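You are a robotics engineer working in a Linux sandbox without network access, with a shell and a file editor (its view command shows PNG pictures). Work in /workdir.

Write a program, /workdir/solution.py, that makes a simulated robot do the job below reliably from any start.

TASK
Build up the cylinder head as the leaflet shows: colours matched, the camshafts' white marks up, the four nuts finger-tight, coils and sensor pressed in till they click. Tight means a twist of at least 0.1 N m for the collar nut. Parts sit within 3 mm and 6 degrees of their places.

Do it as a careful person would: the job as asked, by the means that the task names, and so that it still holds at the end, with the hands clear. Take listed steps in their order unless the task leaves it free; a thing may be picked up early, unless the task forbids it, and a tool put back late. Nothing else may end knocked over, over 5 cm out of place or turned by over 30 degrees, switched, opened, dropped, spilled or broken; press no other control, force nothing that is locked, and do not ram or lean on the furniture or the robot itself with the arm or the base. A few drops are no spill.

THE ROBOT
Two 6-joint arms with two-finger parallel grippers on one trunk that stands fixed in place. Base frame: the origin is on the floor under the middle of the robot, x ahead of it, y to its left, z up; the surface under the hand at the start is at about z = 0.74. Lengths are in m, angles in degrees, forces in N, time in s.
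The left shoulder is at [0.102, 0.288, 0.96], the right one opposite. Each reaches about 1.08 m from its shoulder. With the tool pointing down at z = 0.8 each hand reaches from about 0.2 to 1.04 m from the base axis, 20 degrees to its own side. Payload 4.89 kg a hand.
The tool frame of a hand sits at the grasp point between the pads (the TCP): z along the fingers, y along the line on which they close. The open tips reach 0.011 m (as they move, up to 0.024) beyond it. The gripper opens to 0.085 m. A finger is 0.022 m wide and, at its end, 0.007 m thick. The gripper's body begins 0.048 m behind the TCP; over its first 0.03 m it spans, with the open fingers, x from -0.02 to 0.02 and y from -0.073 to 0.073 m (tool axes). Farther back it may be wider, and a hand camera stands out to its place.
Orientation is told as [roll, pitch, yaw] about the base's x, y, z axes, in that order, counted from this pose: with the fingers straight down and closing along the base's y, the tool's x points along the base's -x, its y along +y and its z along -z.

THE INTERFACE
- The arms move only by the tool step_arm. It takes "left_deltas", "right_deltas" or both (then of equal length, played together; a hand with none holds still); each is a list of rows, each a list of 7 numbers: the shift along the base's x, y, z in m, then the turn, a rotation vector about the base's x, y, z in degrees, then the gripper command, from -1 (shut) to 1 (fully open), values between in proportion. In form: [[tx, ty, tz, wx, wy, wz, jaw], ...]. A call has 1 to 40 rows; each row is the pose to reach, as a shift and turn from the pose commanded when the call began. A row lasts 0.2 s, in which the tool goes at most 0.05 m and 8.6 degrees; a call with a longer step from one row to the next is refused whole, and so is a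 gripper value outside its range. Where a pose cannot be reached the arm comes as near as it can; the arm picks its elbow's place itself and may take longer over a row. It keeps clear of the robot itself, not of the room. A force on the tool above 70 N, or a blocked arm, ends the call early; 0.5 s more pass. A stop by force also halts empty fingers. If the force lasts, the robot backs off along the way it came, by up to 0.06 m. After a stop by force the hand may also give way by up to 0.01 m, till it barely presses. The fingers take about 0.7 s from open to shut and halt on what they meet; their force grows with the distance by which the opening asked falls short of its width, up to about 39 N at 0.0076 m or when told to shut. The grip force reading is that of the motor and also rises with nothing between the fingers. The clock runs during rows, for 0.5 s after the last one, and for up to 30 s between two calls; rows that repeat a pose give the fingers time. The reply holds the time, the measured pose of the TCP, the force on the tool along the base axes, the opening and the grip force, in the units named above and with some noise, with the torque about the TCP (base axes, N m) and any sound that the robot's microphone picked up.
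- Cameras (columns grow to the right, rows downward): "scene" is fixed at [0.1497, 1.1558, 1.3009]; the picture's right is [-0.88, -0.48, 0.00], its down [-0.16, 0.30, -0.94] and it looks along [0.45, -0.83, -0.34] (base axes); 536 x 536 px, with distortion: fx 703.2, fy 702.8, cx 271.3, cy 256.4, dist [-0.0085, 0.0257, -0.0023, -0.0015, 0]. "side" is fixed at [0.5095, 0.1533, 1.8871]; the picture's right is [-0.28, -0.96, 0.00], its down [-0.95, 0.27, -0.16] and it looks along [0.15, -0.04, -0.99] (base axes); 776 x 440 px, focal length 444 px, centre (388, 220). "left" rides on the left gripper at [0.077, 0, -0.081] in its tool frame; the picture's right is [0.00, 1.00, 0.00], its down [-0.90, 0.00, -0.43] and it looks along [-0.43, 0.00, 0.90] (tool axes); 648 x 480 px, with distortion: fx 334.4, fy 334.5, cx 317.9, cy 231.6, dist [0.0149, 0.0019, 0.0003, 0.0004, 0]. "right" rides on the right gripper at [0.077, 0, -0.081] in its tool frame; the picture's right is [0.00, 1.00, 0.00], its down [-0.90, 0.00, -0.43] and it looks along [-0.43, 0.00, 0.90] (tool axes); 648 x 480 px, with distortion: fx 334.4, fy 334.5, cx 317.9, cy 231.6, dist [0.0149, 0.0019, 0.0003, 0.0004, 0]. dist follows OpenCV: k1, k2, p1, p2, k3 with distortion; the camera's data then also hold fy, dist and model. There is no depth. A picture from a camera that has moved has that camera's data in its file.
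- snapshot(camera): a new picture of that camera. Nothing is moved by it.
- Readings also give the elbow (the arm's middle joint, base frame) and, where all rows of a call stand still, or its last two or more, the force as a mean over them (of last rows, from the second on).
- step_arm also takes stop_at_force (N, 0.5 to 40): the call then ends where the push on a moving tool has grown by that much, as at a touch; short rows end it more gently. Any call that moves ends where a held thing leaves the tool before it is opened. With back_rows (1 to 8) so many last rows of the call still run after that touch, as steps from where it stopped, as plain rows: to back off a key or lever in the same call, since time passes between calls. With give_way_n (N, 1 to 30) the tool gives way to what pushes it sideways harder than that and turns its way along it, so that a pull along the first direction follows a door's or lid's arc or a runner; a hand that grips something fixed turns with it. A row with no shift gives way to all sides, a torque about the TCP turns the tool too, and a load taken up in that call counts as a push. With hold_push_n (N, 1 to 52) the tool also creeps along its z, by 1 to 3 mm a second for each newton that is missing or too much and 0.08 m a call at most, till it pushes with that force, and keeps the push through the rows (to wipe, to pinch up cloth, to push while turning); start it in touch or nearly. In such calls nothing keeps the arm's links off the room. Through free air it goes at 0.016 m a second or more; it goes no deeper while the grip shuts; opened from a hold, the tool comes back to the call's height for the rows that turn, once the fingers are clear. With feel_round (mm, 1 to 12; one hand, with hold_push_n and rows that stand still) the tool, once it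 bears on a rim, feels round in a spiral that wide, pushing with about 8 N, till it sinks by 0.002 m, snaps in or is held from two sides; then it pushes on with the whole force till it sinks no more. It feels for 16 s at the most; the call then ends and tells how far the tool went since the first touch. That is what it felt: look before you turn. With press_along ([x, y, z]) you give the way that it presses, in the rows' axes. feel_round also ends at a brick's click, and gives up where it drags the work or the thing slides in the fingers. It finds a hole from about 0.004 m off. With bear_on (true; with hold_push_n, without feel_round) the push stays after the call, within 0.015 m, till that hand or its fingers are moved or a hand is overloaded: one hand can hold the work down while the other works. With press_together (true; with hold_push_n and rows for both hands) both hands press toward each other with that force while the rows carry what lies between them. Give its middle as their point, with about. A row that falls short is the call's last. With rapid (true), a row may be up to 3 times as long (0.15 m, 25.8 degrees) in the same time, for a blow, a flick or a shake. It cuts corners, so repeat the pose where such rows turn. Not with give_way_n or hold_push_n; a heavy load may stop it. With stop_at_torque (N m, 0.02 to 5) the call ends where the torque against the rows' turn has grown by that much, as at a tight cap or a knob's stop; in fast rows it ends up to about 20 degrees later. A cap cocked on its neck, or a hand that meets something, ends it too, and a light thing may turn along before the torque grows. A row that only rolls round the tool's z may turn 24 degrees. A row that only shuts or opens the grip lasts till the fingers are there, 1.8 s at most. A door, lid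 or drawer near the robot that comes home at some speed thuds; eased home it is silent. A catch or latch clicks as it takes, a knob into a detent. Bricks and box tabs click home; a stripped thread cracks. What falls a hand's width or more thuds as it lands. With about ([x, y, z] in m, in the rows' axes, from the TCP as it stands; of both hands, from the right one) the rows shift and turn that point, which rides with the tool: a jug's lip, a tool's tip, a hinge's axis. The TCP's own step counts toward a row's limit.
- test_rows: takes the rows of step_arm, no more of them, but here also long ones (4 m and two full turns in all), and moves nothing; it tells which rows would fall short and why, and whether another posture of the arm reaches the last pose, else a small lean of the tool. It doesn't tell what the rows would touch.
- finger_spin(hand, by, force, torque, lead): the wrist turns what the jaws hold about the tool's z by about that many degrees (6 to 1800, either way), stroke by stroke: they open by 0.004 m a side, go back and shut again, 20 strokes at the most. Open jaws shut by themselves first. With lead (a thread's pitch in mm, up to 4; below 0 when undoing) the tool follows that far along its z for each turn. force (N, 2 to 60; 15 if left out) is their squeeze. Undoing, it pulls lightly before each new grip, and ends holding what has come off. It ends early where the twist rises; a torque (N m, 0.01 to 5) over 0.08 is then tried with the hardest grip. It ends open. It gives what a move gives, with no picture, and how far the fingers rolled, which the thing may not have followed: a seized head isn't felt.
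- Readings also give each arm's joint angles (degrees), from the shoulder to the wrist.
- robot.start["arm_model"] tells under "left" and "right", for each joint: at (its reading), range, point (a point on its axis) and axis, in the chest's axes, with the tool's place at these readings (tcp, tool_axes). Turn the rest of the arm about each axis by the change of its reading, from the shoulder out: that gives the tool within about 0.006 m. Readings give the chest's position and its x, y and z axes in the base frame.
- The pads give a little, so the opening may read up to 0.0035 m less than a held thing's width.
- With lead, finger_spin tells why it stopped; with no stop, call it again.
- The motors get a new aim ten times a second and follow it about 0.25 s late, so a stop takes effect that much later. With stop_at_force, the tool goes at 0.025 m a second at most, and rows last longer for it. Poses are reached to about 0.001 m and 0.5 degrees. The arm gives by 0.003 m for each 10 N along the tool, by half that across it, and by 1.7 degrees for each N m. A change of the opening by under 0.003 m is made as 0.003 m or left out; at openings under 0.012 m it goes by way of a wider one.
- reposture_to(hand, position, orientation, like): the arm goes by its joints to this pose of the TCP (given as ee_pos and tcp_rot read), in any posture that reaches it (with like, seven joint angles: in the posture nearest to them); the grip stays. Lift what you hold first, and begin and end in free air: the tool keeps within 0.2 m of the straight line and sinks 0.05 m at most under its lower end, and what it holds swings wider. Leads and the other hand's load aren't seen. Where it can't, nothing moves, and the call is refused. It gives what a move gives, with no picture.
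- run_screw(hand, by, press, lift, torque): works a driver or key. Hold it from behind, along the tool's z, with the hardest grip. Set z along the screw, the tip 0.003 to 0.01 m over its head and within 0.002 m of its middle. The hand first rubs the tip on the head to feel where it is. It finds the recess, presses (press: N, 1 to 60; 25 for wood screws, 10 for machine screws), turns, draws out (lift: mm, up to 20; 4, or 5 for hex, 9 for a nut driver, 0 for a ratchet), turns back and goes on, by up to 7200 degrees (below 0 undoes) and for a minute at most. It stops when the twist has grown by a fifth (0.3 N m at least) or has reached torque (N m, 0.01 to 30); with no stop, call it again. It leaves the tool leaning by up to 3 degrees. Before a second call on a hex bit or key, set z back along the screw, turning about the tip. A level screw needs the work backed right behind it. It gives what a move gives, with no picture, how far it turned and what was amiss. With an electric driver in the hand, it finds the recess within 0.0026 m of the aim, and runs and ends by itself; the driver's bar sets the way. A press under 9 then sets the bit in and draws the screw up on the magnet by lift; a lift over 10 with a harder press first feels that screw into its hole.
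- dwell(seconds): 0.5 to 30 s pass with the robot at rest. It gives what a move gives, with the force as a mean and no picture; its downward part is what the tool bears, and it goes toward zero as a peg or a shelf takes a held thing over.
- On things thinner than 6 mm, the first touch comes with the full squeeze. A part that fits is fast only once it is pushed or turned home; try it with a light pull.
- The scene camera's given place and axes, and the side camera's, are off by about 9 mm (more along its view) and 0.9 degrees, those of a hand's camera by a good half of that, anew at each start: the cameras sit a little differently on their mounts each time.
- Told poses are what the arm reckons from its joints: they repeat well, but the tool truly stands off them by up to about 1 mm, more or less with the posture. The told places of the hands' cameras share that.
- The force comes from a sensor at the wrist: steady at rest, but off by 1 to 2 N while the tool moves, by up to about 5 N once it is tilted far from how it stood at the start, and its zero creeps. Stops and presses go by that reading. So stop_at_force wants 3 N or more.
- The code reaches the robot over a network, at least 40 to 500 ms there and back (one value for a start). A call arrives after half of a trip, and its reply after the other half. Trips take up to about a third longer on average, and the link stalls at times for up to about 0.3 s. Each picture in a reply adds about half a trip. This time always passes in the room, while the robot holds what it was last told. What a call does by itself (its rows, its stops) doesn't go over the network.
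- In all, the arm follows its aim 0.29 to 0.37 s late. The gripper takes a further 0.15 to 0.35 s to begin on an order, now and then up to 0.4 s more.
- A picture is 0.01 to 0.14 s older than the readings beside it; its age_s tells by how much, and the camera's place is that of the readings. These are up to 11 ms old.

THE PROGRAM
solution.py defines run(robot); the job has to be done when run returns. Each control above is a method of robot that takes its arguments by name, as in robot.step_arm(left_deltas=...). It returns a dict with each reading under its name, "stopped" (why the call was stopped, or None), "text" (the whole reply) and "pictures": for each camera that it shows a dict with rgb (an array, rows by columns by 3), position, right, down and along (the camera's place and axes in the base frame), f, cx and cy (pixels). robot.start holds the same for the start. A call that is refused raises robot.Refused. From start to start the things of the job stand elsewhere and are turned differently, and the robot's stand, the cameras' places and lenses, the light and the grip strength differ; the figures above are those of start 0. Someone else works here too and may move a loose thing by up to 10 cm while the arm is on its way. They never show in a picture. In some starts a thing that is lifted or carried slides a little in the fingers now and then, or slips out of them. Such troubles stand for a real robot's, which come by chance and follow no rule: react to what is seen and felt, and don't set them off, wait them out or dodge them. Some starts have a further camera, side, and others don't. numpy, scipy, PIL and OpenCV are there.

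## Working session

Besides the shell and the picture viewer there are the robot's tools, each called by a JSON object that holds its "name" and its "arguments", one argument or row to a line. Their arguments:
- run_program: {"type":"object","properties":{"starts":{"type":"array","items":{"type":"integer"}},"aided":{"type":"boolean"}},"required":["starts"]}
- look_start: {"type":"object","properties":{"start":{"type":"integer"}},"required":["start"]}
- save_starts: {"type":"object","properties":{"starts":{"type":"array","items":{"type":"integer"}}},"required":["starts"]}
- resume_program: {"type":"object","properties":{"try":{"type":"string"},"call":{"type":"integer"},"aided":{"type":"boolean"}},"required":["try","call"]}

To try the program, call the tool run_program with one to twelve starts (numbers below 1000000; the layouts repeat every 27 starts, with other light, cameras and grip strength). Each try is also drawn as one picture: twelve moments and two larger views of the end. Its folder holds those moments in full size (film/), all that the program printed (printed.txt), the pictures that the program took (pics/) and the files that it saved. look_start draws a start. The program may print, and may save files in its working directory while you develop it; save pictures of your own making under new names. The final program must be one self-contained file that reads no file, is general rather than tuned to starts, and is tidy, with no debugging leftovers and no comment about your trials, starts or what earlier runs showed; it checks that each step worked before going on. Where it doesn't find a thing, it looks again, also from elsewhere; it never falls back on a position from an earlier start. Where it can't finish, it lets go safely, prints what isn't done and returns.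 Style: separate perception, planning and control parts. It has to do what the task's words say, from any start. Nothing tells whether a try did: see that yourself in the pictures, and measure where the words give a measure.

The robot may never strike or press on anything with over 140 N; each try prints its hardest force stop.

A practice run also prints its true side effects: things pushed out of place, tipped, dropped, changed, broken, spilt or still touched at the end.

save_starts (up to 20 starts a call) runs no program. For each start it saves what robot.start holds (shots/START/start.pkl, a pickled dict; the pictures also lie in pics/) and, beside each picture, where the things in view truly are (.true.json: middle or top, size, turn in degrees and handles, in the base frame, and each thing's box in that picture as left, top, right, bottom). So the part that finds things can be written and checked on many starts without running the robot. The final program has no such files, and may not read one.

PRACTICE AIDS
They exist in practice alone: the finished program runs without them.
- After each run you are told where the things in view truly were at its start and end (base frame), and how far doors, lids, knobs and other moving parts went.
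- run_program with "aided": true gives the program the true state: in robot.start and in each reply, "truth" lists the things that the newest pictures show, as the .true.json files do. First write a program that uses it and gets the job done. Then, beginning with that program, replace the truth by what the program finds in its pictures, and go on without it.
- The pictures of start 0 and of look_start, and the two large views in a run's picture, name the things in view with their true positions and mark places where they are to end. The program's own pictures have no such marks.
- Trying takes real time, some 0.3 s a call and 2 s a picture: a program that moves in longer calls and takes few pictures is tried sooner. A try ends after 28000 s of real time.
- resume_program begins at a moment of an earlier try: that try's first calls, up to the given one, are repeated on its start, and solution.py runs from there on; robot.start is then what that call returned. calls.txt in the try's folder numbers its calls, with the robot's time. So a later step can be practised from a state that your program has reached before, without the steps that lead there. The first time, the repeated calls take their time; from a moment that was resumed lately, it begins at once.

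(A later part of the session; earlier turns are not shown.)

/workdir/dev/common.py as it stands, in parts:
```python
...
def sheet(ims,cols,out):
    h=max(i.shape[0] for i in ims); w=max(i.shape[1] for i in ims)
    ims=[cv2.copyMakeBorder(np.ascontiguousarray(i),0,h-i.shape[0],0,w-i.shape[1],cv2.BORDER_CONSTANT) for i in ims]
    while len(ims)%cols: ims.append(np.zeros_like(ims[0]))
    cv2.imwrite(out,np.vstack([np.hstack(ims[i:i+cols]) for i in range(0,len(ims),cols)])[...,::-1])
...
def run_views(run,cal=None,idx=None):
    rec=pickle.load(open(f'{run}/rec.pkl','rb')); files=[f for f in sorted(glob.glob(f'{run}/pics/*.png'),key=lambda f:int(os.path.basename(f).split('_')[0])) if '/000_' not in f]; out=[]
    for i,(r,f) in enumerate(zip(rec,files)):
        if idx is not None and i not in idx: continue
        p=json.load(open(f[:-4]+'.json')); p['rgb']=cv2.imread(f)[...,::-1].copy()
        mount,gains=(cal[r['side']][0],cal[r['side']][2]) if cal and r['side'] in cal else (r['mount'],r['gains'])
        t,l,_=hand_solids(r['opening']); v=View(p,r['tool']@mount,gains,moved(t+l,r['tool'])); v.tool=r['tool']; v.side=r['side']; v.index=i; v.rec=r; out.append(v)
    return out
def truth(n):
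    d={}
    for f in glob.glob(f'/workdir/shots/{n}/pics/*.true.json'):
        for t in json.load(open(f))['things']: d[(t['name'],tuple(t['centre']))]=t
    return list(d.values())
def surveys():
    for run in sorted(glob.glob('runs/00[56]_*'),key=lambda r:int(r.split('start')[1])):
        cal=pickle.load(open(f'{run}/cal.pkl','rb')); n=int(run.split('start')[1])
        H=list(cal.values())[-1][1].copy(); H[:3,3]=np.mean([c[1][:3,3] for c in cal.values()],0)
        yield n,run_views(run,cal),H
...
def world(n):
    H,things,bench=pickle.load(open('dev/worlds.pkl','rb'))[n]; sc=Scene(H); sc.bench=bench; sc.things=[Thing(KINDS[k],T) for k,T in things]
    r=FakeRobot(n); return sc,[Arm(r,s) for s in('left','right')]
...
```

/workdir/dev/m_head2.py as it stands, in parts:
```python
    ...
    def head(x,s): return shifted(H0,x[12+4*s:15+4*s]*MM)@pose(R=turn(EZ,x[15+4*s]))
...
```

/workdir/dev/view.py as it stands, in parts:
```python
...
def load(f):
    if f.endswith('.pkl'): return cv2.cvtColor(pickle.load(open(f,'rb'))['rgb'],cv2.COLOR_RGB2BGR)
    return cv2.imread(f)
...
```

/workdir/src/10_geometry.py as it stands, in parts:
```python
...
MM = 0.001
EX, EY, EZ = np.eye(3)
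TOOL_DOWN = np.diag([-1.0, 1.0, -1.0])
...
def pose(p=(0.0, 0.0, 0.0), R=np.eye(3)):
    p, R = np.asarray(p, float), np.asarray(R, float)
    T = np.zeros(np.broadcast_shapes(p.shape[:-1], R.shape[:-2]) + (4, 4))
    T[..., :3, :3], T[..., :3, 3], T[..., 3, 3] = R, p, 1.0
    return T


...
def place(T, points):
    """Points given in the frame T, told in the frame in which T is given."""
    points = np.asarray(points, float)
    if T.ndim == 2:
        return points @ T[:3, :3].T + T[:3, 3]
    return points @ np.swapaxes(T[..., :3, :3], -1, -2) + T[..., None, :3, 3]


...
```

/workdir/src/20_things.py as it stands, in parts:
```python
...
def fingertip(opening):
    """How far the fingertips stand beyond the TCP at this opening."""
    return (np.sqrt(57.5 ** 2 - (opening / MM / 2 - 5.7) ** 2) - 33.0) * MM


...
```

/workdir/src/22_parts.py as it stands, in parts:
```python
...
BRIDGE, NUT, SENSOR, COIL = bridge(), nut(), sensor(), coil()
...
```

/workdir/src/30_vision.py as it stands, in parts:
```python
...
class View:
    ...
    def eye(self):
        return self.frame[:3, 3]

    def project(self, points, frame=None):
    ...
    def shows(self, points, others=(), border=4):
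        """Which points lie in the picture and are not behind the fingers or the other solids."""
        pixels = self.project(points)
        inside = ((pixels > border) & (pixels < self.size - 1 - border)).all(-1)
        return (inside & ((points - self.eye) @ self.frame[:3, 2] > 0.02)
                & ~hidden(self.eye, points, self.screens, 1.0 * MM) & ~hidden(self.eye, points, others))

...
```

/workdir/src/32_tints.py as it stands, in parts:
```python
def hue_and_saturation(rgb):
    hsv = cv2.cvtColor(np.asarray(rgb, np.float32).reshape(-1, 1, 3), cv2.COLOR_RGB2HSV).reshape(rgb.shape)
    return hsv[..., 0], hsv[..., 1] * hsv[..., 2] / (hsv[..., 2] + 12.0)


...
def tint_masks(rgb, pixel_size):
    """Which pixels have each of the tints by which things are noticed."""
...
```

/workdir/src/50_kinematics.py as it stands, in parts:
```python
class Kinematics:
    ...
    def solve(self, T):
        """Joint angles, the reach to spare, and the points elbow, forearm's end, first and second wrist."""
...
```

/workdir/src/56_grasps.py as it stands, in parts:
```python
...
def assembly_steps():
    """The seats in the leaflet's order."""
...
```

```bash
cd /workdir && python3 - <<'E'
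exec(open('dev/common.py').read())
for n in (0,4,10,19,21,23,25,15,14):
    sc,arms=world(n); o=[]
    for seat in assembly_steps():
        if seat.kind is NUT:
            p=place(sc.head,seat.pose[:3,3])+ (0.005+fingertip(0.0144))*EZ
            o.append([round(max(a.kinematics.solve(pose(p+h*EZ,TOOL_DOWN))[1] for a in arms)*1000,1) for h in (0,0.0125,0.0215)])
    print(n,(sc.head[:3,3]*1000).round(),np.array(o).tolist())
a=arms[0]; k=a.kinematics; print(k.shoulder,k.upper,k.fore,k.tool_length,k.offset,k.wrist_link,k.limits)
for f in ('/tmp/none_10_nut4.pkl',):
    H,things,bench,i,n=pickle.load(open(f,'rb')); sc,arms=world(n); print(things[i][1], [a.kinematics.solve(pose(things[i][1][:3,3]+0.03*EZ,TOOL_DOWN))[:2] for a in arms])
E
```

```text
0 [765.  26. 806.] [[86.1, 83.3, 81.1], [67.1, 64.4, 62.3], [195.0, 191.7, 189.1], [172.6, 169.4, 166.9]]
4 [815. -75. 806.] [[1.4, -1.1, -3.1], [56.0, 53.3, 51.2], [105.7, 102.8, 100.6], [168.5, 165.3, 162.8]]
10 [ 559. -523.  806.] [[296.3, 292.4, 289.3], [382.6, 377.9, 374.2], [383.9, 379.2, 375.5], [486.2, 480.0, 475.3]]
19 [815. -25. 805.] [[22.5, 19.9, 17.9], [41.0, 38.4, 36.3], [129.9, 126.8, 124.6], [151.0, 147.9, 145.5]]
21 [816. -75. 807.] [[0.8, -1.7, -3.7], [55.5, 52.8, 50.7], [105.2, 102.3, 100.1], [167.9, 164.7, 162.3]]
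23 [815.  24. 806.] [[40.3, 37.7, 35.6], [21.6, 19.0, 17.0], [150.2, 147.1, 144.7], [129.0, 126.0, 123.7]]
25 [815. -25. 806.] [[21.5, 18.9, 16.9], [40.7, 38.0, 36.0], [129.1, 126.1, 123.8], [150.5, 147.4, 145.0]]
15 [815.  25. 806.] [[40.9, 38.2, 36.2], [22.2, 19.6, 17.6], [150.8, 147.7, 145.3], [129.6, 126.6, 124.3]]
14 [815.  25. 805.] [[40.9, 38.2, 36.2], [22.2, 19.6, 17.6], [150.8, 147.7, 145.3], [129.7, 126.7, 124.4]]
[0.06 0.42 0.96] 0.42504744822722046 0.3920534977495477 0.2420492399979696 -0.13404002963015987 0.10008651781809438 [[-170.  170.]
 [ -95.  112.]
 [   2.  164.]
 [ -66.  273.]
 [-170.  170.]
 [-175.  175.]]
[[ 0.98 -0.17 -0.    0.19]
 [ 0.17  0.98 -0.   -0.62]
 [ 0.   -0.    1.    0.74]
 [ 0.    0.    0.    1.  ]] [(array([75.35, 86.84, -0.  , 86.84, 90.  , 75.33]), np.float64(-0.12564111800669742)), (array([-90.08,  -2.92, 164.69, 161.77,  90.  , -90.07]), np.float64(0.7032604828482925))]
```

```bash
cd /workdir && python3 - <<'E'
exec(open('dev/common.py').read())
ims=[]
for run,pts in (('012_start11',[(542,32),(536,-20),(1112,-54)]),('012_start12',[(633,-128)]),('013_start20',[(705,-389)]),('013_start23',[(702,76)]),('006_start14',[(1112,-322)])):
    if run[:3]=='006':
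        views=[v for n,v,H in surveys() if n==14][0]
    else:
        st=pickle.load(open(f'runs/{run}/state_bluetappet1.pkl','rb')); cal={s:(a['mount'],0,a['gains']) for s,a in st['arms'].items()}
        views=run_views('runs/'+run,cal)
    for p in pts:
        P=np.array([*p,748])*MM; k=0
        for v in views:
            if v.shows(P[None])[0] and v.eye[2]>1.12 and k<2:
                u=np.round(v.project(P)).astype(int); k+=1
                c=cv2.getRectSubPix(v.rgb,(41,41),tuple(map(float,u))); m=tint_masks(v.rgb,0.0013)['brass']; mm=cv2.getRectSubPix(m.astype(np.float32),(41,41),tuple(map(float,u)))
                h,s=hue_and_saturation(c[16:25,16:25]); print(run,p,v.index,np.percentile(h,[20,50,80]).round(),np.percentile(s,[20,50,80]),mm.sum())
                ims.append(cv2.resize(np.vstack([np.clip(c,0,255),np.dstack([mm*255]*3)]).astype(np.uint8),None,fx=3,fy=3,interpolation=cv2.INTER_CUBIC))
sheet(ims,13,'pics/a.png')
print([ (t['name'],t['centre']) for t in truth(14) if 'nut' in t['name']],[ (t['name'],t['centre']) for t in truth(10) if 'nut' in t['name']])
E
```

```text
012_start11 (542, 32) 0 [ 53.  90. 167.] [0.05 0.07 0.19] 12.0
012_start11 (542, 32) 1 [ 55.  80. 137.] [0.07 0.16 0.52] 58.0
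012_start11 (536, -20) 0 [ 54. 115. 170.] [0.05 0.07 0.22] 22.0
012_start11 (536, -20) 1 [ 55.  81. 145.] [0.07 0.12 0.44] 57.0
012_start11 (1112, -54) 0 [206. 208. 211.] [0.03 0.03 0.04] 0.0
012_start11 (1112, -54) 5 [212. 218. 226.] [0.02 0.03 0.04] 0.0
012_start12 (633, -128) 0 [ 66. 150. 187.] [0.05 0.06 0.09] 0.0
012_start12 (633, -128) 1 [ 58. 105. 166.] [0.05 0.07 0.18] 37.0
013_start20 (705, -389) 1 [56. 65. 70.] [0.09 0.11 0.19] 6.0
013_start23 (702, 76) 0 [ 79. 102. 142.] [0.07 0.09 0.13] 0.0
013_start23 (702, 76) 18 [47. 50. 52.] [0.5  0.6  0.64] 153.0
006_start14 (1112, -322) 4 [45. 46. 48.] [0.47 0.56 0.62] 162.0
006_start14 (1112, -322) 5 [44. 45. 46.] [0.51 0.58 0.67] 146.0
[('collar nut', [0.721, -0.239, 0.747]), ('collar nut', [0.682, -0.254, 0.747]), ('collar nut', [0.698, -0.049, 0.747]), ('collar nut', [1.112, -0.323, 0.747])] [('collar nut', [0.689, -0.553, 0.747]), ('collar nut', [0.287, -0.786, 0.747]), ('collar nut', [0.468, -0.418, 0.747]), ('collar nut', [0.193, -0.621, 0.747])]
```

View /workdir/pics/a.png

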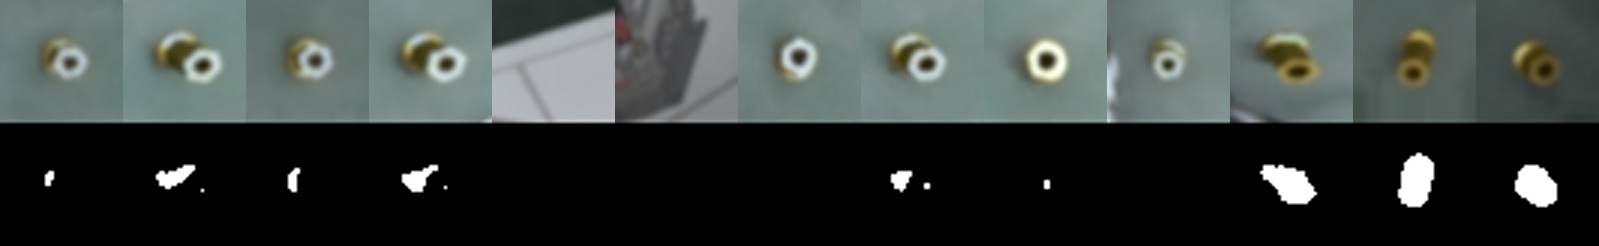

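```bash
cd /workdir && ls -la && wc -l src/*.py dev/*.py && cat build.sh
```

```text
total 152
drwxr-xr-x  9 agent agent   4096 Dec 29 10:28 .
drwxr-xr-x 22 root  root    4096 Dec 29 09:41 ..
drwxr-xr-x  2 agent agent   4096 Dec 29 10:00 __pycache__
-rwxr-xr-x  1 agent agent    364 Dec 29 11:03 build.sh
drwxr-xr-x  2 agent agent   4096 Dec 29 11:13 dev
drwxr-xr-x  2 agent agent   4096 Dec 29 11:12 pics
drwxr-xr-x 36 agent agent   4096 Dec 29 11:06 runs
drwxr-xr-x 31 agent agent   4096 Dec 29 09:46 shots
-rw-r--r--  1 agent agent 102801 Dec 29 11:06 solution.py
drwxr-xr-x  2 agent agent   4096 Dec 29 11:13 src
drwxr-xr-x  3 agent agent   4096 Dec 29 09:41 start0
-rw-r--r--  1 agent agent   1092 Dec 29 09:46 summ.py
    99 src/10_geometry.py
    99 src/15_solids.py
    79 src/17_outlines.py
    72 src/20_things.py
   120 src/22_parts.py
   169 src/30_vision.py
    37 src/32_tints.py
    70 src/34_head.py
   215 src/36_finding.py
    85 src/38_scene.py
    55 src/50_kinematics.py
   141 src/52_collision.py
    38 src/54_views.py
   259 src/56_grasps.py
   119 src/60_arm.py
   138 src/70_lookout.py
   207 src/80_job.py
     5 dev/add_worlds.py
    66 dev/boot.py
   111 dev/common.py
    19 dev/e1.py
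    31 dev/e2.py
    70 dev/harness.py
    15 dev/m_cam.py
     7 dev/m_fing.py
     6 dev/m_head0.py
    59 dev/m_head1.py
    38 dev/m_head2.py
    16 dev/m_head3.py
    15 dev/m_parts0.py
    40 dev/m_parts1.py
    20 dev/m_parts2.py
    20 dev/t_col.py
    14 dev/t_find.py
     7 dev/t_head.py
    24 dev/t_kin.py
    13 dev/t_mount.py
     9 dev/t_none.py
    27 dev/t_plan.py
    12 dev/t_tint.py
    19 dev/view.py
    18 dev/x1.py
    34 dev/x2.py
    40 dev/xlib.py
  2757 total
#!/bin/bash
# usage: build.sh [STOP seat] [RESUME state file] [extra file]
cd /workdir; cat src/*.py $3 dev/harness.py > solution.py
echo "_STOP = '$1'; _RESUME = '$2'; _SPINS = '$SPINS'" >> solution.py
python3 -c "import ast;ast.parse(open('solution.py').read())"
[ -n "$2" ] && python3 -c "import pickle;print('call',pickle.load(open('$2','rb'))['call'])"; true
```

```bash
cd /workdir && cat src/00*.py src/10_geometry.py src/15_solids.py src/17_outlines.py src/20_things.py src/22_parts.py 2>/dev/null
```

```text
from functools import cached_property, lru_cache

import cv2
import numpy as np
from scipy.spatial.transform import Rotation

# ======================================================================================
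# GEOMETRY: poses are 4 x 4 matrices, lengths are in m and angles in degrees
# ======================================================================================

MM = 0.001
EX, EY, EZ = np.eye(3)
TOOL_DOWN = np.diag([-1.0, 1.0, -1.0])


def unit(v):
    v = np.asarray(v, float)
    return v / np.maximum(np.linalg.norm(v, axis=-1, keepdims=True), 1e-12)


def dot(a, b):
    return np.sum(a * b, axis=-1)


def wrap(angle):
    return (angle + 180.0) % 360.0 - 180.0


def turn(axis, angle):
    """Rotation matrix (or matrices) about an axis."""
    return Rotation.from_rotvec(np.asarray(angle, float)[..., None] * unit(axis), degrees=True).as_matrix()


def turn_vector(R):
    return Rotation.from_matrix(R).as_rotvec(degrees=True)


def swing(a, b):
    """The shortest rotation that takes direction a to direction b."""
    axis = np.cross(a, b)
    if np.linalg.norm(axis) < 1e-9:
        axis = np.cross(a, EX if abs(a[0]) < 0.9 else EY)
    return turn(axis, angle_between(a, b))


def angle_between(a, b):
    return np.degrees(np.arccos(np.clip(dot(unit(a), unit(b)), -1.0, 1.0)))


def signed_angle(a, b, axis):
    return np.degrees(np.arctan2(dot(np.cross(a, b), axis), dot(a, b) - dot(a, axis) * dot(b, axis)))


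def heading(v):
    return np.degrees(np.arctan2(v[..., 1], v[..., 0]))


def pose(p=(0.0, 0.0, 0.0), R=np.eye(3)):
    p, R = np.asarray(p, float), np.asarray(R, float)
    T = np.zeros(np.broadcast_shapes(p.shape[:-1], R.shape[:-2]) + (4, 4))
    T[..., :3, :3], T[..., :3, 3], T[..., 3, 3] = R, p, 1.0
    return T


def inverse(T):
    R = np.swapaxes(T[..., :3, :3], -1, -2)
    return pose(-np.einsum("...ij,...j->...i", R, T[..., :3, 3]), R)


def place(T, points):
    """Points given in the frame T, told in the frame in which T is given."""
    points = np.asarray(points, float)
    if T.ndim == 2:
        return points @ T[:3, :3].T + T[:3, 3]
    return points @ np.swapaxes(T[..., :3, :3], -1, -2) + T[..., None, :3, 3]


def shifted(T, shift):
    T = T.copy()
    T[..., :3, 3] += shift
    return T


def small_move(x):
    """Pose of a shift in mm and a rotation vector in degrees."""
    return pose(np.asarray(x[:3]) * MM, cv2.Rodrigues(np.radians(np.asarray(x[3:6], float)))[0])


def between(A, B, share):
    """The pose that lies this share of the way from A to B."""
    step = Rotation.from_rotvec(share * turn_vector(B[:3, :3] @ A[:3, :3].T), degrees=True).as_matrix()
    return pose(A[:3, 3] + share * (B[:3, 3] - A[:3, 3]), step @ A[:3, :3])


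def apart(A, B):
    """Distance and angle between two poses."""
    return np.linalg.norm(A[:3, 3] - B[:3, 3]), np.linalg.norm(turn_vector(A[:3, :3] @ B[:3, :3].T))


class Solid:
    """A box or an upright cylinder in a frame of its own, with half sizes."""

    def __init__(self, frame, half, is_round):
        self.frame, self.half, self.is_round = frame, np.asarray(half, float), is_round
        self.radius = np.linalg.norm(self.half[1:] if is_round else self.half)

    @cached_property
    def bounds(self):
        extent = np.abs(self.frame[:3, :3]) @ self.half
        return np.array([self.frame[:3, 3] - extent, self.frame[:3, 3] + extent])

    def moved(self, T):
        return Solid(T @ self.frame, self.half, self.is_round)

    def local(self, points):
        return (points - self.frame[:3, 3]) @ self.frame[:3, :3]

    def distance(self, points):
        """Signed distance of points from the surface."""
        q = np.abs(self.local(points))
        if self.is_round:
            q = np.stack([np.hypot(q[..., 0], q[..., 1]), q[..., 2]], -1) - self.half[1:]
        else:
            q = q - self.half
        return np.linalg.norm(np.maximum(q, 0.0), axis=-1) + np.minimum(q.max(-1), 0.0)

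    def entry(self, eye, rays, grow=0.0):
        """How far along each ray from the eye the solid begins; infinite where it is missed."""
        o, half = self.local(eye), np.maximum(self.half + grow, 1e-6)
        d = rays @ self.frame[:3, :3]
        d = np.where(np.abs(d) < 1e-12, 1e-12, d)
        near, far = (-np.sign(d) * half - o) / d, (np.sign(d) * half - o) / d
        if self.is_round:
            a, b = dot(d[..., :2], d[..., :2]), d[..., :2] @ o[:2]
            square = b * b - a * (o[:2] @ o[:2] - half[0] ** 2)
            root = np.sqrt(np.maximum(square, 0.0))
            near = np.where(square > 0, np.maximum(near[..., 2], (-b - root) / a), np.inf)
            far = np.minimum(far[..., 2], (-b + root) / a)
        else:
            near, far = near.max(-1), far.min(-1)
        return np.where((near < far) & (far > 0), near, np.inf)

    def corners(self, grow=0.0):
        """Points whose hull is the solid."""
        angles = np.radians(np.arange(0, 360, 22.5) if self.is_round else np.arange(45, 360, 90))
        ring = np.stack([np.cos(angles), np.sin(angles)], -1) * (1.0 if self.is_round else np.sqrt(2))
        return place(self.frame, np.array([(x, y, z) for x, y in ring for z in (-1, 1)]) * (self.half + grow))

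    def skin(self, step):
        """Points spread over the surface."""
        def marks(half):
            return np.linspace(-half, half, int(np.ceil(2 * half / step)) + 1)
        if self.is_round:
            around = np.linspace(0, 2 * np.pi, max(8, int(2 * np.pi * self.half[0] / step)), endpoint=False)
            points = [(self.half[0] * np.cos(a), self.half[0] * np.sin(a), z) for a in around for z in marks(self.half[2])]
            points += [(0, 0, -self.half[2]), (0, 0, self.half[2])]
        else:
            points = np.stack(np.meshgrid(*map(marks, self.half)), -1).reshape(-1, 3)
            points = points[(np.abs(points) > self.half - 1e-9).any(1)]
        return place(self.frame, points)


def box(x, y, z):
    """A box between limits in mm."""
    limits = np.array([x, y, z], float) * MM
    return Solid(pose(limits.mean(1)), np.abs(limits[:, 1] - limits[:, 0]) / 2, False)


def bar(a, b, half_x, half_y=None):
    """A cylinder, or with two half widths a box, from point a to point b, in mm."""
    a, b = np.array(a, float) * MM, np.array(b, float) * MM
    half = [half_x * MM, (half_y or half_x) * MM, np.linalg.norm(b - a) / 2]
    return Solid(pose((a + b) / 2, swing(EZ, unit(b - a))), half, half_y is None)


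def rod(radius, z0, z1, x=0.0, y=0.0):
    """An upright cylinder, in mm."""
    return bar((x, y, z0), (x, y, z1), radius)


def moved(solids, T):
    return [solid.moved(T) for solid in solids]


def hidden(eye, points, solids, grow=0.0):
    """Which points the solids hide from the eye."""
    rays = points - eye
    result = np.zeros(points.shape[:-1], bool)
    if len(solids) and result.size:
        middle = rays.reshape(-1, 3).mean(0)
        centres = np.array([solid.frame[:3, 3] for solid in solids]) - eye
        share = (np.array([solid.radius for solid in solids]) + 2 * abs(grow)) / np.linalg.norm(centres, axis=1)
        cones = np.where(share < 1, np.degrees(np.arcsin(np.minimum(share, 1))), 180)
        for i in np.flatnonzero(angle_between(centres, middle) - cones < angle_between(rays, middle).max()):
            result |= solids[i].entry(eye, rays, grow) < 1.0
    return result


# Cues: the colour direction in which the inside of an outline differs from what lies outside.
ANY = np.zeros(3)
LIGHT = unit([1, 1, 1])
DARK = -LIGHT
RED = unit([2, -1, -1])
BLUE = unit([-1.2, -0.3, 1.5])
GREEN = unit([-1.2, 1.7, -0.5])
WOOD = unit([2.0, 0.7, 0.0])


class Ring:
    """A circle about an upright axis, in mm; with facing it shows only from that side."""

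    def __init__(self, radius, z, cue=ANY, x=0.0, y=0.0, count=24, facing=0):
        angles = np.linspace(0, 2 * np.pi, count, endpoint=False)
        self.outwards = np.stack([np.cos(angles), np.sin(angles), 0 * angles], -1)
        self.points = (np.array([x, y, z]) + radius * self.outwards) * MM
        self.cue, self.facing = cue, facing

    def seen_from(self, eye):
        keep = self.facing * unit(eye - self.points)[:, 2] > (0.2 if self.facing else -1)
        return self.points[keep], np.cross(EZ, self.outwards[keep]), self.outwards[keep]


class Hoop(Ring):
    """The near half of a circle on a cylinder's side; its inside is the side away from outward (+1 or -1 in z)."""

    def __init__(self, radius, z, outward, cue=ANY, count=24):
        super().__init__(radius, z, cue, count=count)
        self.outward = outward * EZ

    def seen_from(self, eye):
        keep = dot(unit(eye - self.points), self.outwards) > 0.2
        return self.points[keep], np.cross(EZ, self.outwards[keep]), np.tile(self.outward, (keep.sum(), 1))


class Flanks:
    """The two silhouette lines of an upright cylinder, in mm."""

    def __init__(self, radius, z0, z1, cue=ANY, step=2.0):
        self.radius, self.cue = radius * MM, cue
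        self.levels = np.linspace(z0, z1, max(2, int(abs(z1 - z0) / step) + 1)) * MM

    def seen_from(self, eye):
        distance = np.hypot(eye[0], eye[1])
        if distance < 1.5 * self.radius:
            return np.zeros((3, 0, 3))
        angles = np.arctan2(eye[1], eye[0]) + np.array([-1, 1]) * np.arccos(self.radius / distance)
        outwards = np.repeat(np.stack([np.cos(angles), np.sin(angles), 0 * angles], -1), len(self.levels), 0)
        points = self.radius * outwards + np.outer(np.tile(self.levels, 2), EZ)
        return points, np.tile(EZ, (len(points), 1)), outwards


class Line:
    """A straight edge between two points, in mm."""

    def __init__(self, a, b, outward, cue=ANY, step=3.0):
        a, b = np.array(a, float), np.array(b, float)
        count = max(2, int(np.linalg.norm(b - a) / step))
        self.points = (a + np.outer((np.arange(count) + 0.5) / count, b - a)) * MM
        self.tangents, self.outwards, self.cue = np.tile(unit(b - a), (count, 1)), np.tile(unit(outward), (count, 1)), cue

    def seen_from(self, eye):
        return self.points, self.tangents, self.outwards


def rectangle(x, y, z, cue=ANY, step=3.0):
    """The four edges of a level rectangle, in mm."""
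    return ([Line((x[0], side, z), (x[1], side, z), way * EY, cue, step) for side, way in zip(y, (-1, 1))]
            + [Line((side, y[0], z), (side, y[1], z), way * EX, cue, min(step, 2.0)) for side, way in zip(x, (-1, 1))])


class Model:
    """A thing's shape in its own frame: solids that fill it and outlines that show in pictures."""

    def __init__(self, solids, outlines):
        self.solids, self.outlines = solids, outlines


# ======================================================================================
# THE THINGS: shapes in mm, each in a frame of its own
# ======================================================================================

# The head's frame lies in the middle of its deck, x towards the sprockets, y towards the inlet.
DECK_HEIGHT = 66.0
WALL_TOP, BOSS_TOP, STUD_TOP = 22.5, 28.0, 52.0
ROW_Y = {"blue": 36.0, "red": -36.0}
BORE_X = (-62.0, 62.0, -28.0, 28.0)
WELL_X = (-45.0, 45.0)
WALL_X = (-90.0, 90.0)
STUD_Y = (60.0, -60.0)
LABEL_Y = 62.0
THREAD_PITCH = 1.25 * MM
CUE = {"blue": BLUE, "red": RED}
# The part of the bench that is searched and worked in, as limits along the head's x and y.
ZONE = np.array([(-560.0, 560.0), (-340.0, 440.0)])


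def saddle_walls(foot, top, cue=ANY):
    """The two end walls of the head or of the cradle, with their slots for the camshafts."""
    solids, outlines = [], []
    for x in WALL_X:
        solids.append(box((x - 10, x + 10), (-73, 73), (foot, top - 9)))
        for y in ((-73.2, -45), (-27, 27), (45, 73.2)):
            solids.append(box((x - 10, x + 10), y, (top - 9, top)))
            outlines += rectangle((x - 9.9, x + 9.9), y, top, cue, 5.0)
    return solids, outlines


def head_model():
    solids, outlines = saddle_walls(0, WALL_TOP)
    solids += [box((-100, 100), (-73, 73), (-DECK_HEIGHT, -0.6)), box((-107, 107), (-82, 82), (-DECK_HEIGHT, -9)),
               box((-123, 123), (-62, 62), (-DECK_HEIGHT, 11 - DECK_HEIGHT)), rod(12.2, 0, BOSS_TOP)]
    solids += [bar((x, -89, -33), (x, 89, -33), 19) for x in WELL_X]
    solids += [rod(4, WALL_TOP, STUD_TOP, x, y) for x in WALL_X for y in STUD_Y]
    for colour, radius in (("blue", 14.45), ("red", 13.05)):
        middle = np.sign(ROW_Y[colour]) * LABEL_Y
        outlines += [Ring(radius, -0.5, DARK, x, ROW_Y[colour], 20) for x in BORE_X]
        outlines += rectangle((-69.85, 69.85), (middle - 5.93, middle + 5.93), 0.5, CUE[colour], 3.5)
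    outlines += [Ring(10.47, -0.5, DARK, x, count=20) for x in WELL_X]
    return Model(solids, outlines + [Ring(12.2, BOSS_TOP), Ring(8.05, BOSS_TOP - 0.2, DARK, count=16)])


HEAD = head_model()
DECK_SPOTS = np.array([(x, y, 0) for x in (-45, -8, 0, 8, 45) for y in (-50, -18, 18, 50)], float) * MM

FINGER_OPEN = 0.0853


def fingertip(opening):
    """How far the fingertips stand beyond the TCP at this opening."""
    return (np.sqrt(57.5 ** 2 - (opening / MM / 2 - 5.7) ** 2) - 33.0) * MM


def hand_solids(opening):
    """The hand in its tool frame: its fingertips, its linkages and its body."""
    half, tip = opening / MM / 2, fingertip(opening) / MM
    crank = np.arcsin(37 / 57.5) - np.arcsin((half - 5.7) / 57.5) - 0.117
    tips, links = [], []
    for side in (-1, 1):
        knuckle = (0, side * (30.6 + 31.7 * np.cos(crank)), -83.5 + 31.7 * np.sin(crank))
        tips += [box((-11, 11), (side * half, side * (half + 7)), (tip - 37.5, tip)),
                 box((-8.5, 8.5), (side * (half + 7), side * (half + 13.3)), (tip - 37.5, tip - 6))]
        links += [box((-14, 14), (side * (half + 1), side * (half + 20)), (tip - 50, tip - 37.5)),
                  bar((0, side * (half + 25), tip - 44), knuckle, 15, 8),
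                  bar((0, side * (half + 7.5), tip - 44), (0, side * 13, -77), 19, 6)]
    body = [box((-20, 20), (-26, 26), (-64, -48)), box((-20, 20), (-46, 46), (-102, -64)), rod(39, -200, -101),
            box((-57, -30), (-19, 19), (-122, -83)), bar((87, 0, -111), (76, 0, -87), 15, 16)]
    return tips, links, body


class Kind(Model):
    """A sort of loose thing.

    It is noticed by a blob of its tint, which lies about its mark. rests are the poses in which it may
    lie on a level top, the usual ones first, and spots tell which tints show where, to find its heading.
    """

    def __init__(self, name, count, solids, outlines, tint, mark, rests, spots=(), usual=1, sway=0.5):
        super().__init__(solids, outlines)
        self.name, self.count, self.tint, self.mark = name, count, tint, np.array(mark) * MM
        self.rests, self.usual, self.sway = rests, usual, sway
        self.spots = [(tint, np.array(points, float) * MM, weight) for tint, points, weight in spots]
        self.skin = np.concatenate([solid.skin(8 * MM) for solid in solids])
        self.middle = (self.skin.min(0) + self.skin.max(0)) / 2
        self.radius = np.linalg.norm(self.skin - self.middle, axis=1).max()


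def resting(height, pitch=90.0, axis=EY):
    """A pose on a level top, with the thing's z raised by pitch above the level and its x pointing up."""
    return pose(height * MM * EZ, turn(axis, pitch - 90))


def grid(xs, ys, zs):
    return np.stack(np.meshgrid(xs, ys, zs), -1).reshape(-1, 3)


def tappet(colour, radius, dot_radius):
    outlines = [Ring(radius - 0.3, 24), Ring(dot_radius, 24, CUE[colour], facing=1), Flanks(radius, 2, 22, step=3.0)]
    return Kind(f"{colour} tappet", 4, [rod(radius, 0, 24)], outlines, colour, (0, 0, 24),
                [resting(0), resting(radius, 0), resting(24, -90)])


def camshaft(colour):
    solids = [rod(9.2, -15.2, 15.2), rod(8.3, -75, 75), rod(9.3, 79, 106.3), rod(9.3, -100.5, -79),
              rod(11.5, 75, 79), rod(11.5, -79, -75), rod(26.5, 106.3, 112.4)]
    outlines = [Flanks(9.2, -13, 13, CUE[colour]), Ring(9.3, -100.5, count=16)]
    outlines += [Ring(25, z, count=32) for z in (106.3, 112.4)]
    for way in (-1, 1):
        outlines += [Hoop(9.2, 15.2 * way, way, CUE[colour]), Hoop(11.5, 79 * way, way, count=16),
                     Flanks(9.3, 82 * way, 98 * way, step=3.0), Flanks(8.3, 37 * way, 53 * way, step=3.0)]
        for z in (28 * way, 62 * way):
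            solids += [rod(12.5, z - 6, z + 6), rod(5.5, z - 6, z + 6, 10, 10 * way)]
            outlines += [Hoop(12.5, z + 6 * side, side, count=16) for side in (-1, 1)]
    shaft = grid([0], [0], [*range(-96, -18, 8), *range(20, 100, 8)])
    kind = Kind(f"{colour} camshaft", 1, solids, outlines, colour, (0, 0, 0),
                [resting(32.3, 0), resting(18, 4.6), resting(43, 0)],
                [("grey", shaft, 1.0), ("grey", grid([0], [-20, -14, 14, 20], [109]), 0.3)], usual=3, sway=8.0)
    kind.marks = [Line((9.6, 2.6 * way, -14), (9.6, 2.6 * way, 14), -way * EY, CUE[colour], 1.5) for way in (-1, 1)]
    kind.marks += [Line((27.3, 2 * way, 106.3), (27.3, 2 * way, 112.4), way * EY, LIGHT, 1.0) for way in (-1, 1)]
    return kind


def bridge():
    outlines = [Ring(4.1, z, DARK, 0, y, 12, facing) for y in STUD_Y for z, facing in ((20, 1), (0, -1))]
    outlines += [Line((9.85 * way, -68, 20), (9.85 * way, 68, 20), way * EX, step=5.0) for way in (-1, 1)]
    outlines += [Line((-7, 71.3 * way, 20), (7, 71.3 * way, 20), way * EY) for way in (-1, 1)]
    spots = [("hole", [(0, -60, 20)], 0.4), ("grey", grid([-5, 5], range(-48, 49, 12), [20]), 1.0),
             ("bench", grid([-22, 22], range(-48, 49, 24), [20]), 0.3)]
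    return Kind("bridge", 2, [box((-10, 10), (-73, 73), (0, 20))], outlines, "hole", (0, 60, 20), [resting(0)], spots)


def nut():
    corners = [7.7 * turn(EZ, angle) @ EX + 14 * EZ for angle in range(0, 361, 60)]
    outlines = [Line(a, b, (a + b) * [1, 1, 0], step=1.9) for a, b in zip(corners, corners[1:])]
    outlines += [Ring(3.9, 14, DARK, count=16, facing=1), Ring(3.9, 0, DARK, count=16, facing=-1), Ring(8.7, 1.0)]
    return Kind("nut", 4, [rod(6.7, 2, 14), rod(8.7, 0, 2)], outlines, "brass", (0, 0, 8),
                [resting(0), resting(8.6, -8), resting(14, -90)])


def sensor():
    outlines = [Flanks(7, 4, 12), Flanks(11.8, 21, 37, GREEN), Ring(11.8, 20), Ring(11.8, 38), Ring(6.5, 44, count=16),
                Ring(5.6, 0, count=16), Hoop(7.3, 12.5, -1, RED, 16), Hoop(7.3, 15.5, 1, RED, 16)]
    spots = [("bench", grid([0], [-3, 3], [3, 8, 13]), -1.0), ("green", grid([0], [-9, 9], [23, 29, 35]), 1.0)]
    return Kind("sensor", 1, [rod(7, 2, 20), rod(5.6, 0, 2), rod(11.8, 20, 38), rod(6.5, 38, 44)], outlines,
                "green", (0, 0, 29), [resting(12, 0), resting(0), resting(44, -90)], spots, sway=1.5)


def coil():
    outlines = [Flanks(9.8, 3, 18, RED), Ring(9.8, 0), Hoop(9.8, 21, 1, RED), Flanks(9.75, 24, 72, step=3.0),
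                Flanks(15, 79, 92, step=3.0), Ring(15, 76.5), Ring(15, 94), Ring(7.5, 101, count=16)]
    return Kind("coil", 2, [rod(9.8, 0, 76.5), rod(15, 76.5, 94), rod(7.5, 94, 101)], outlines, "red", (0, 0, 10.5),
                [resting(10, 3.5), resting(0), resting(101, -90)],
                [("grey", grid([0], [-5, 5], range(27, 92, 8)), 1.0)], sway=2.0)


def block():
    outlines = rectangle((-88, 88), (-28, 28), 32, WOOD, 4.0)
    outlines += [Ring(radius, 32, DARK, x, count=16) for x, radius in ((-62, 10.9), (0, 10.9), (62, 7.6))]
    around = [*grid(range(-80, 81, 32), [-46, 46], [32]), *grid([-106, 106], [-18, 0, 18], [32])]
    spots = [("wood", grid(range(-80, 81, 32), [-20, 20], [32]), 1.0), ("bench", around, 1.0)]
    return Kind("block", 1, [box((-88, 88), (-28, 28), (0, 32))], outlines, "wood", (0, 0, 32), [resting(0)], spots)


def cradle():
    solids, outlines = saddle_walls(0, 32, WOOD)
    outlines += rectangle((-78, 78), (-60, 60), 8, WOOD, 5.0)[:2]
    inside = [*grid(WALL_X, [-64, -14, 0, 14, 64], [32]), *grid(range(-66, 67, 33), [-10, 10], [8])]
    around = [*grid(range(-50, 51, 25), [-76, 76], [8]), *grid([-122, 122], [-70, 0, 70], [32])]
    return Kind("cradle", 1, solids + [box((-80, 80), (-60, 60), (0, 8))], outlines, "wood", (0, 0, 20), [resting(0)],
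                [("wood", inside, 1.0), ("bench", around, 1.0)])


def leaflet():
    lean = pose(R=turn(EX, 60))
    corners = place(lean, [(-215, 0, 0), (215, 0, 0), (215, 306, 0), (-215, 306, 0)])
    outlines = [Line(a, b, np.cross(b - a, lean[:3, 2]), LIGHT, 8.0) for a, b in zip(corners, np.roll(corners, -1, 0))]
    rim = [*grid(range(-200, 201, 40), [9], [0]), *grid([-206, 206], range(30, 300, 40), [0])]
    around = [*grid(range(-200, 201, 40), [-18], [0]), *grid([-230, 230], range(30, 300, 40), [0])]
    solids = moved([box((-215, 215), (0, 306), (-6, 0))], lean) + [box((-215, 215), (153, 300), (0, 262))]
    return Kind("leaflet", 1, solids, outlines, "white", (0, 0, 0), [resting(0)],
                [("white", place(lean, rim), 1.0), ("white", place(lean, around), -1.0)])


TAPPETS = {"blue": tappet("blue", 14.0, 8.0), "red": tappet("red", 12.5, 7.1)}
CAMSHAFTS = {colour: camshaft(colour) for colour in ROW_Y}
BRIDGE, NUT, SENSOR, COIL = bridge(), nut(), sensor(), coil()
BLOCK, CRADLE, LEAFLET = block(), cradle(), leaflet()
PARTS = [*TAPPETS.values(), *CAMSHAFTS.values(), BRIDGE, NUT, SENSOR, COIL]
```

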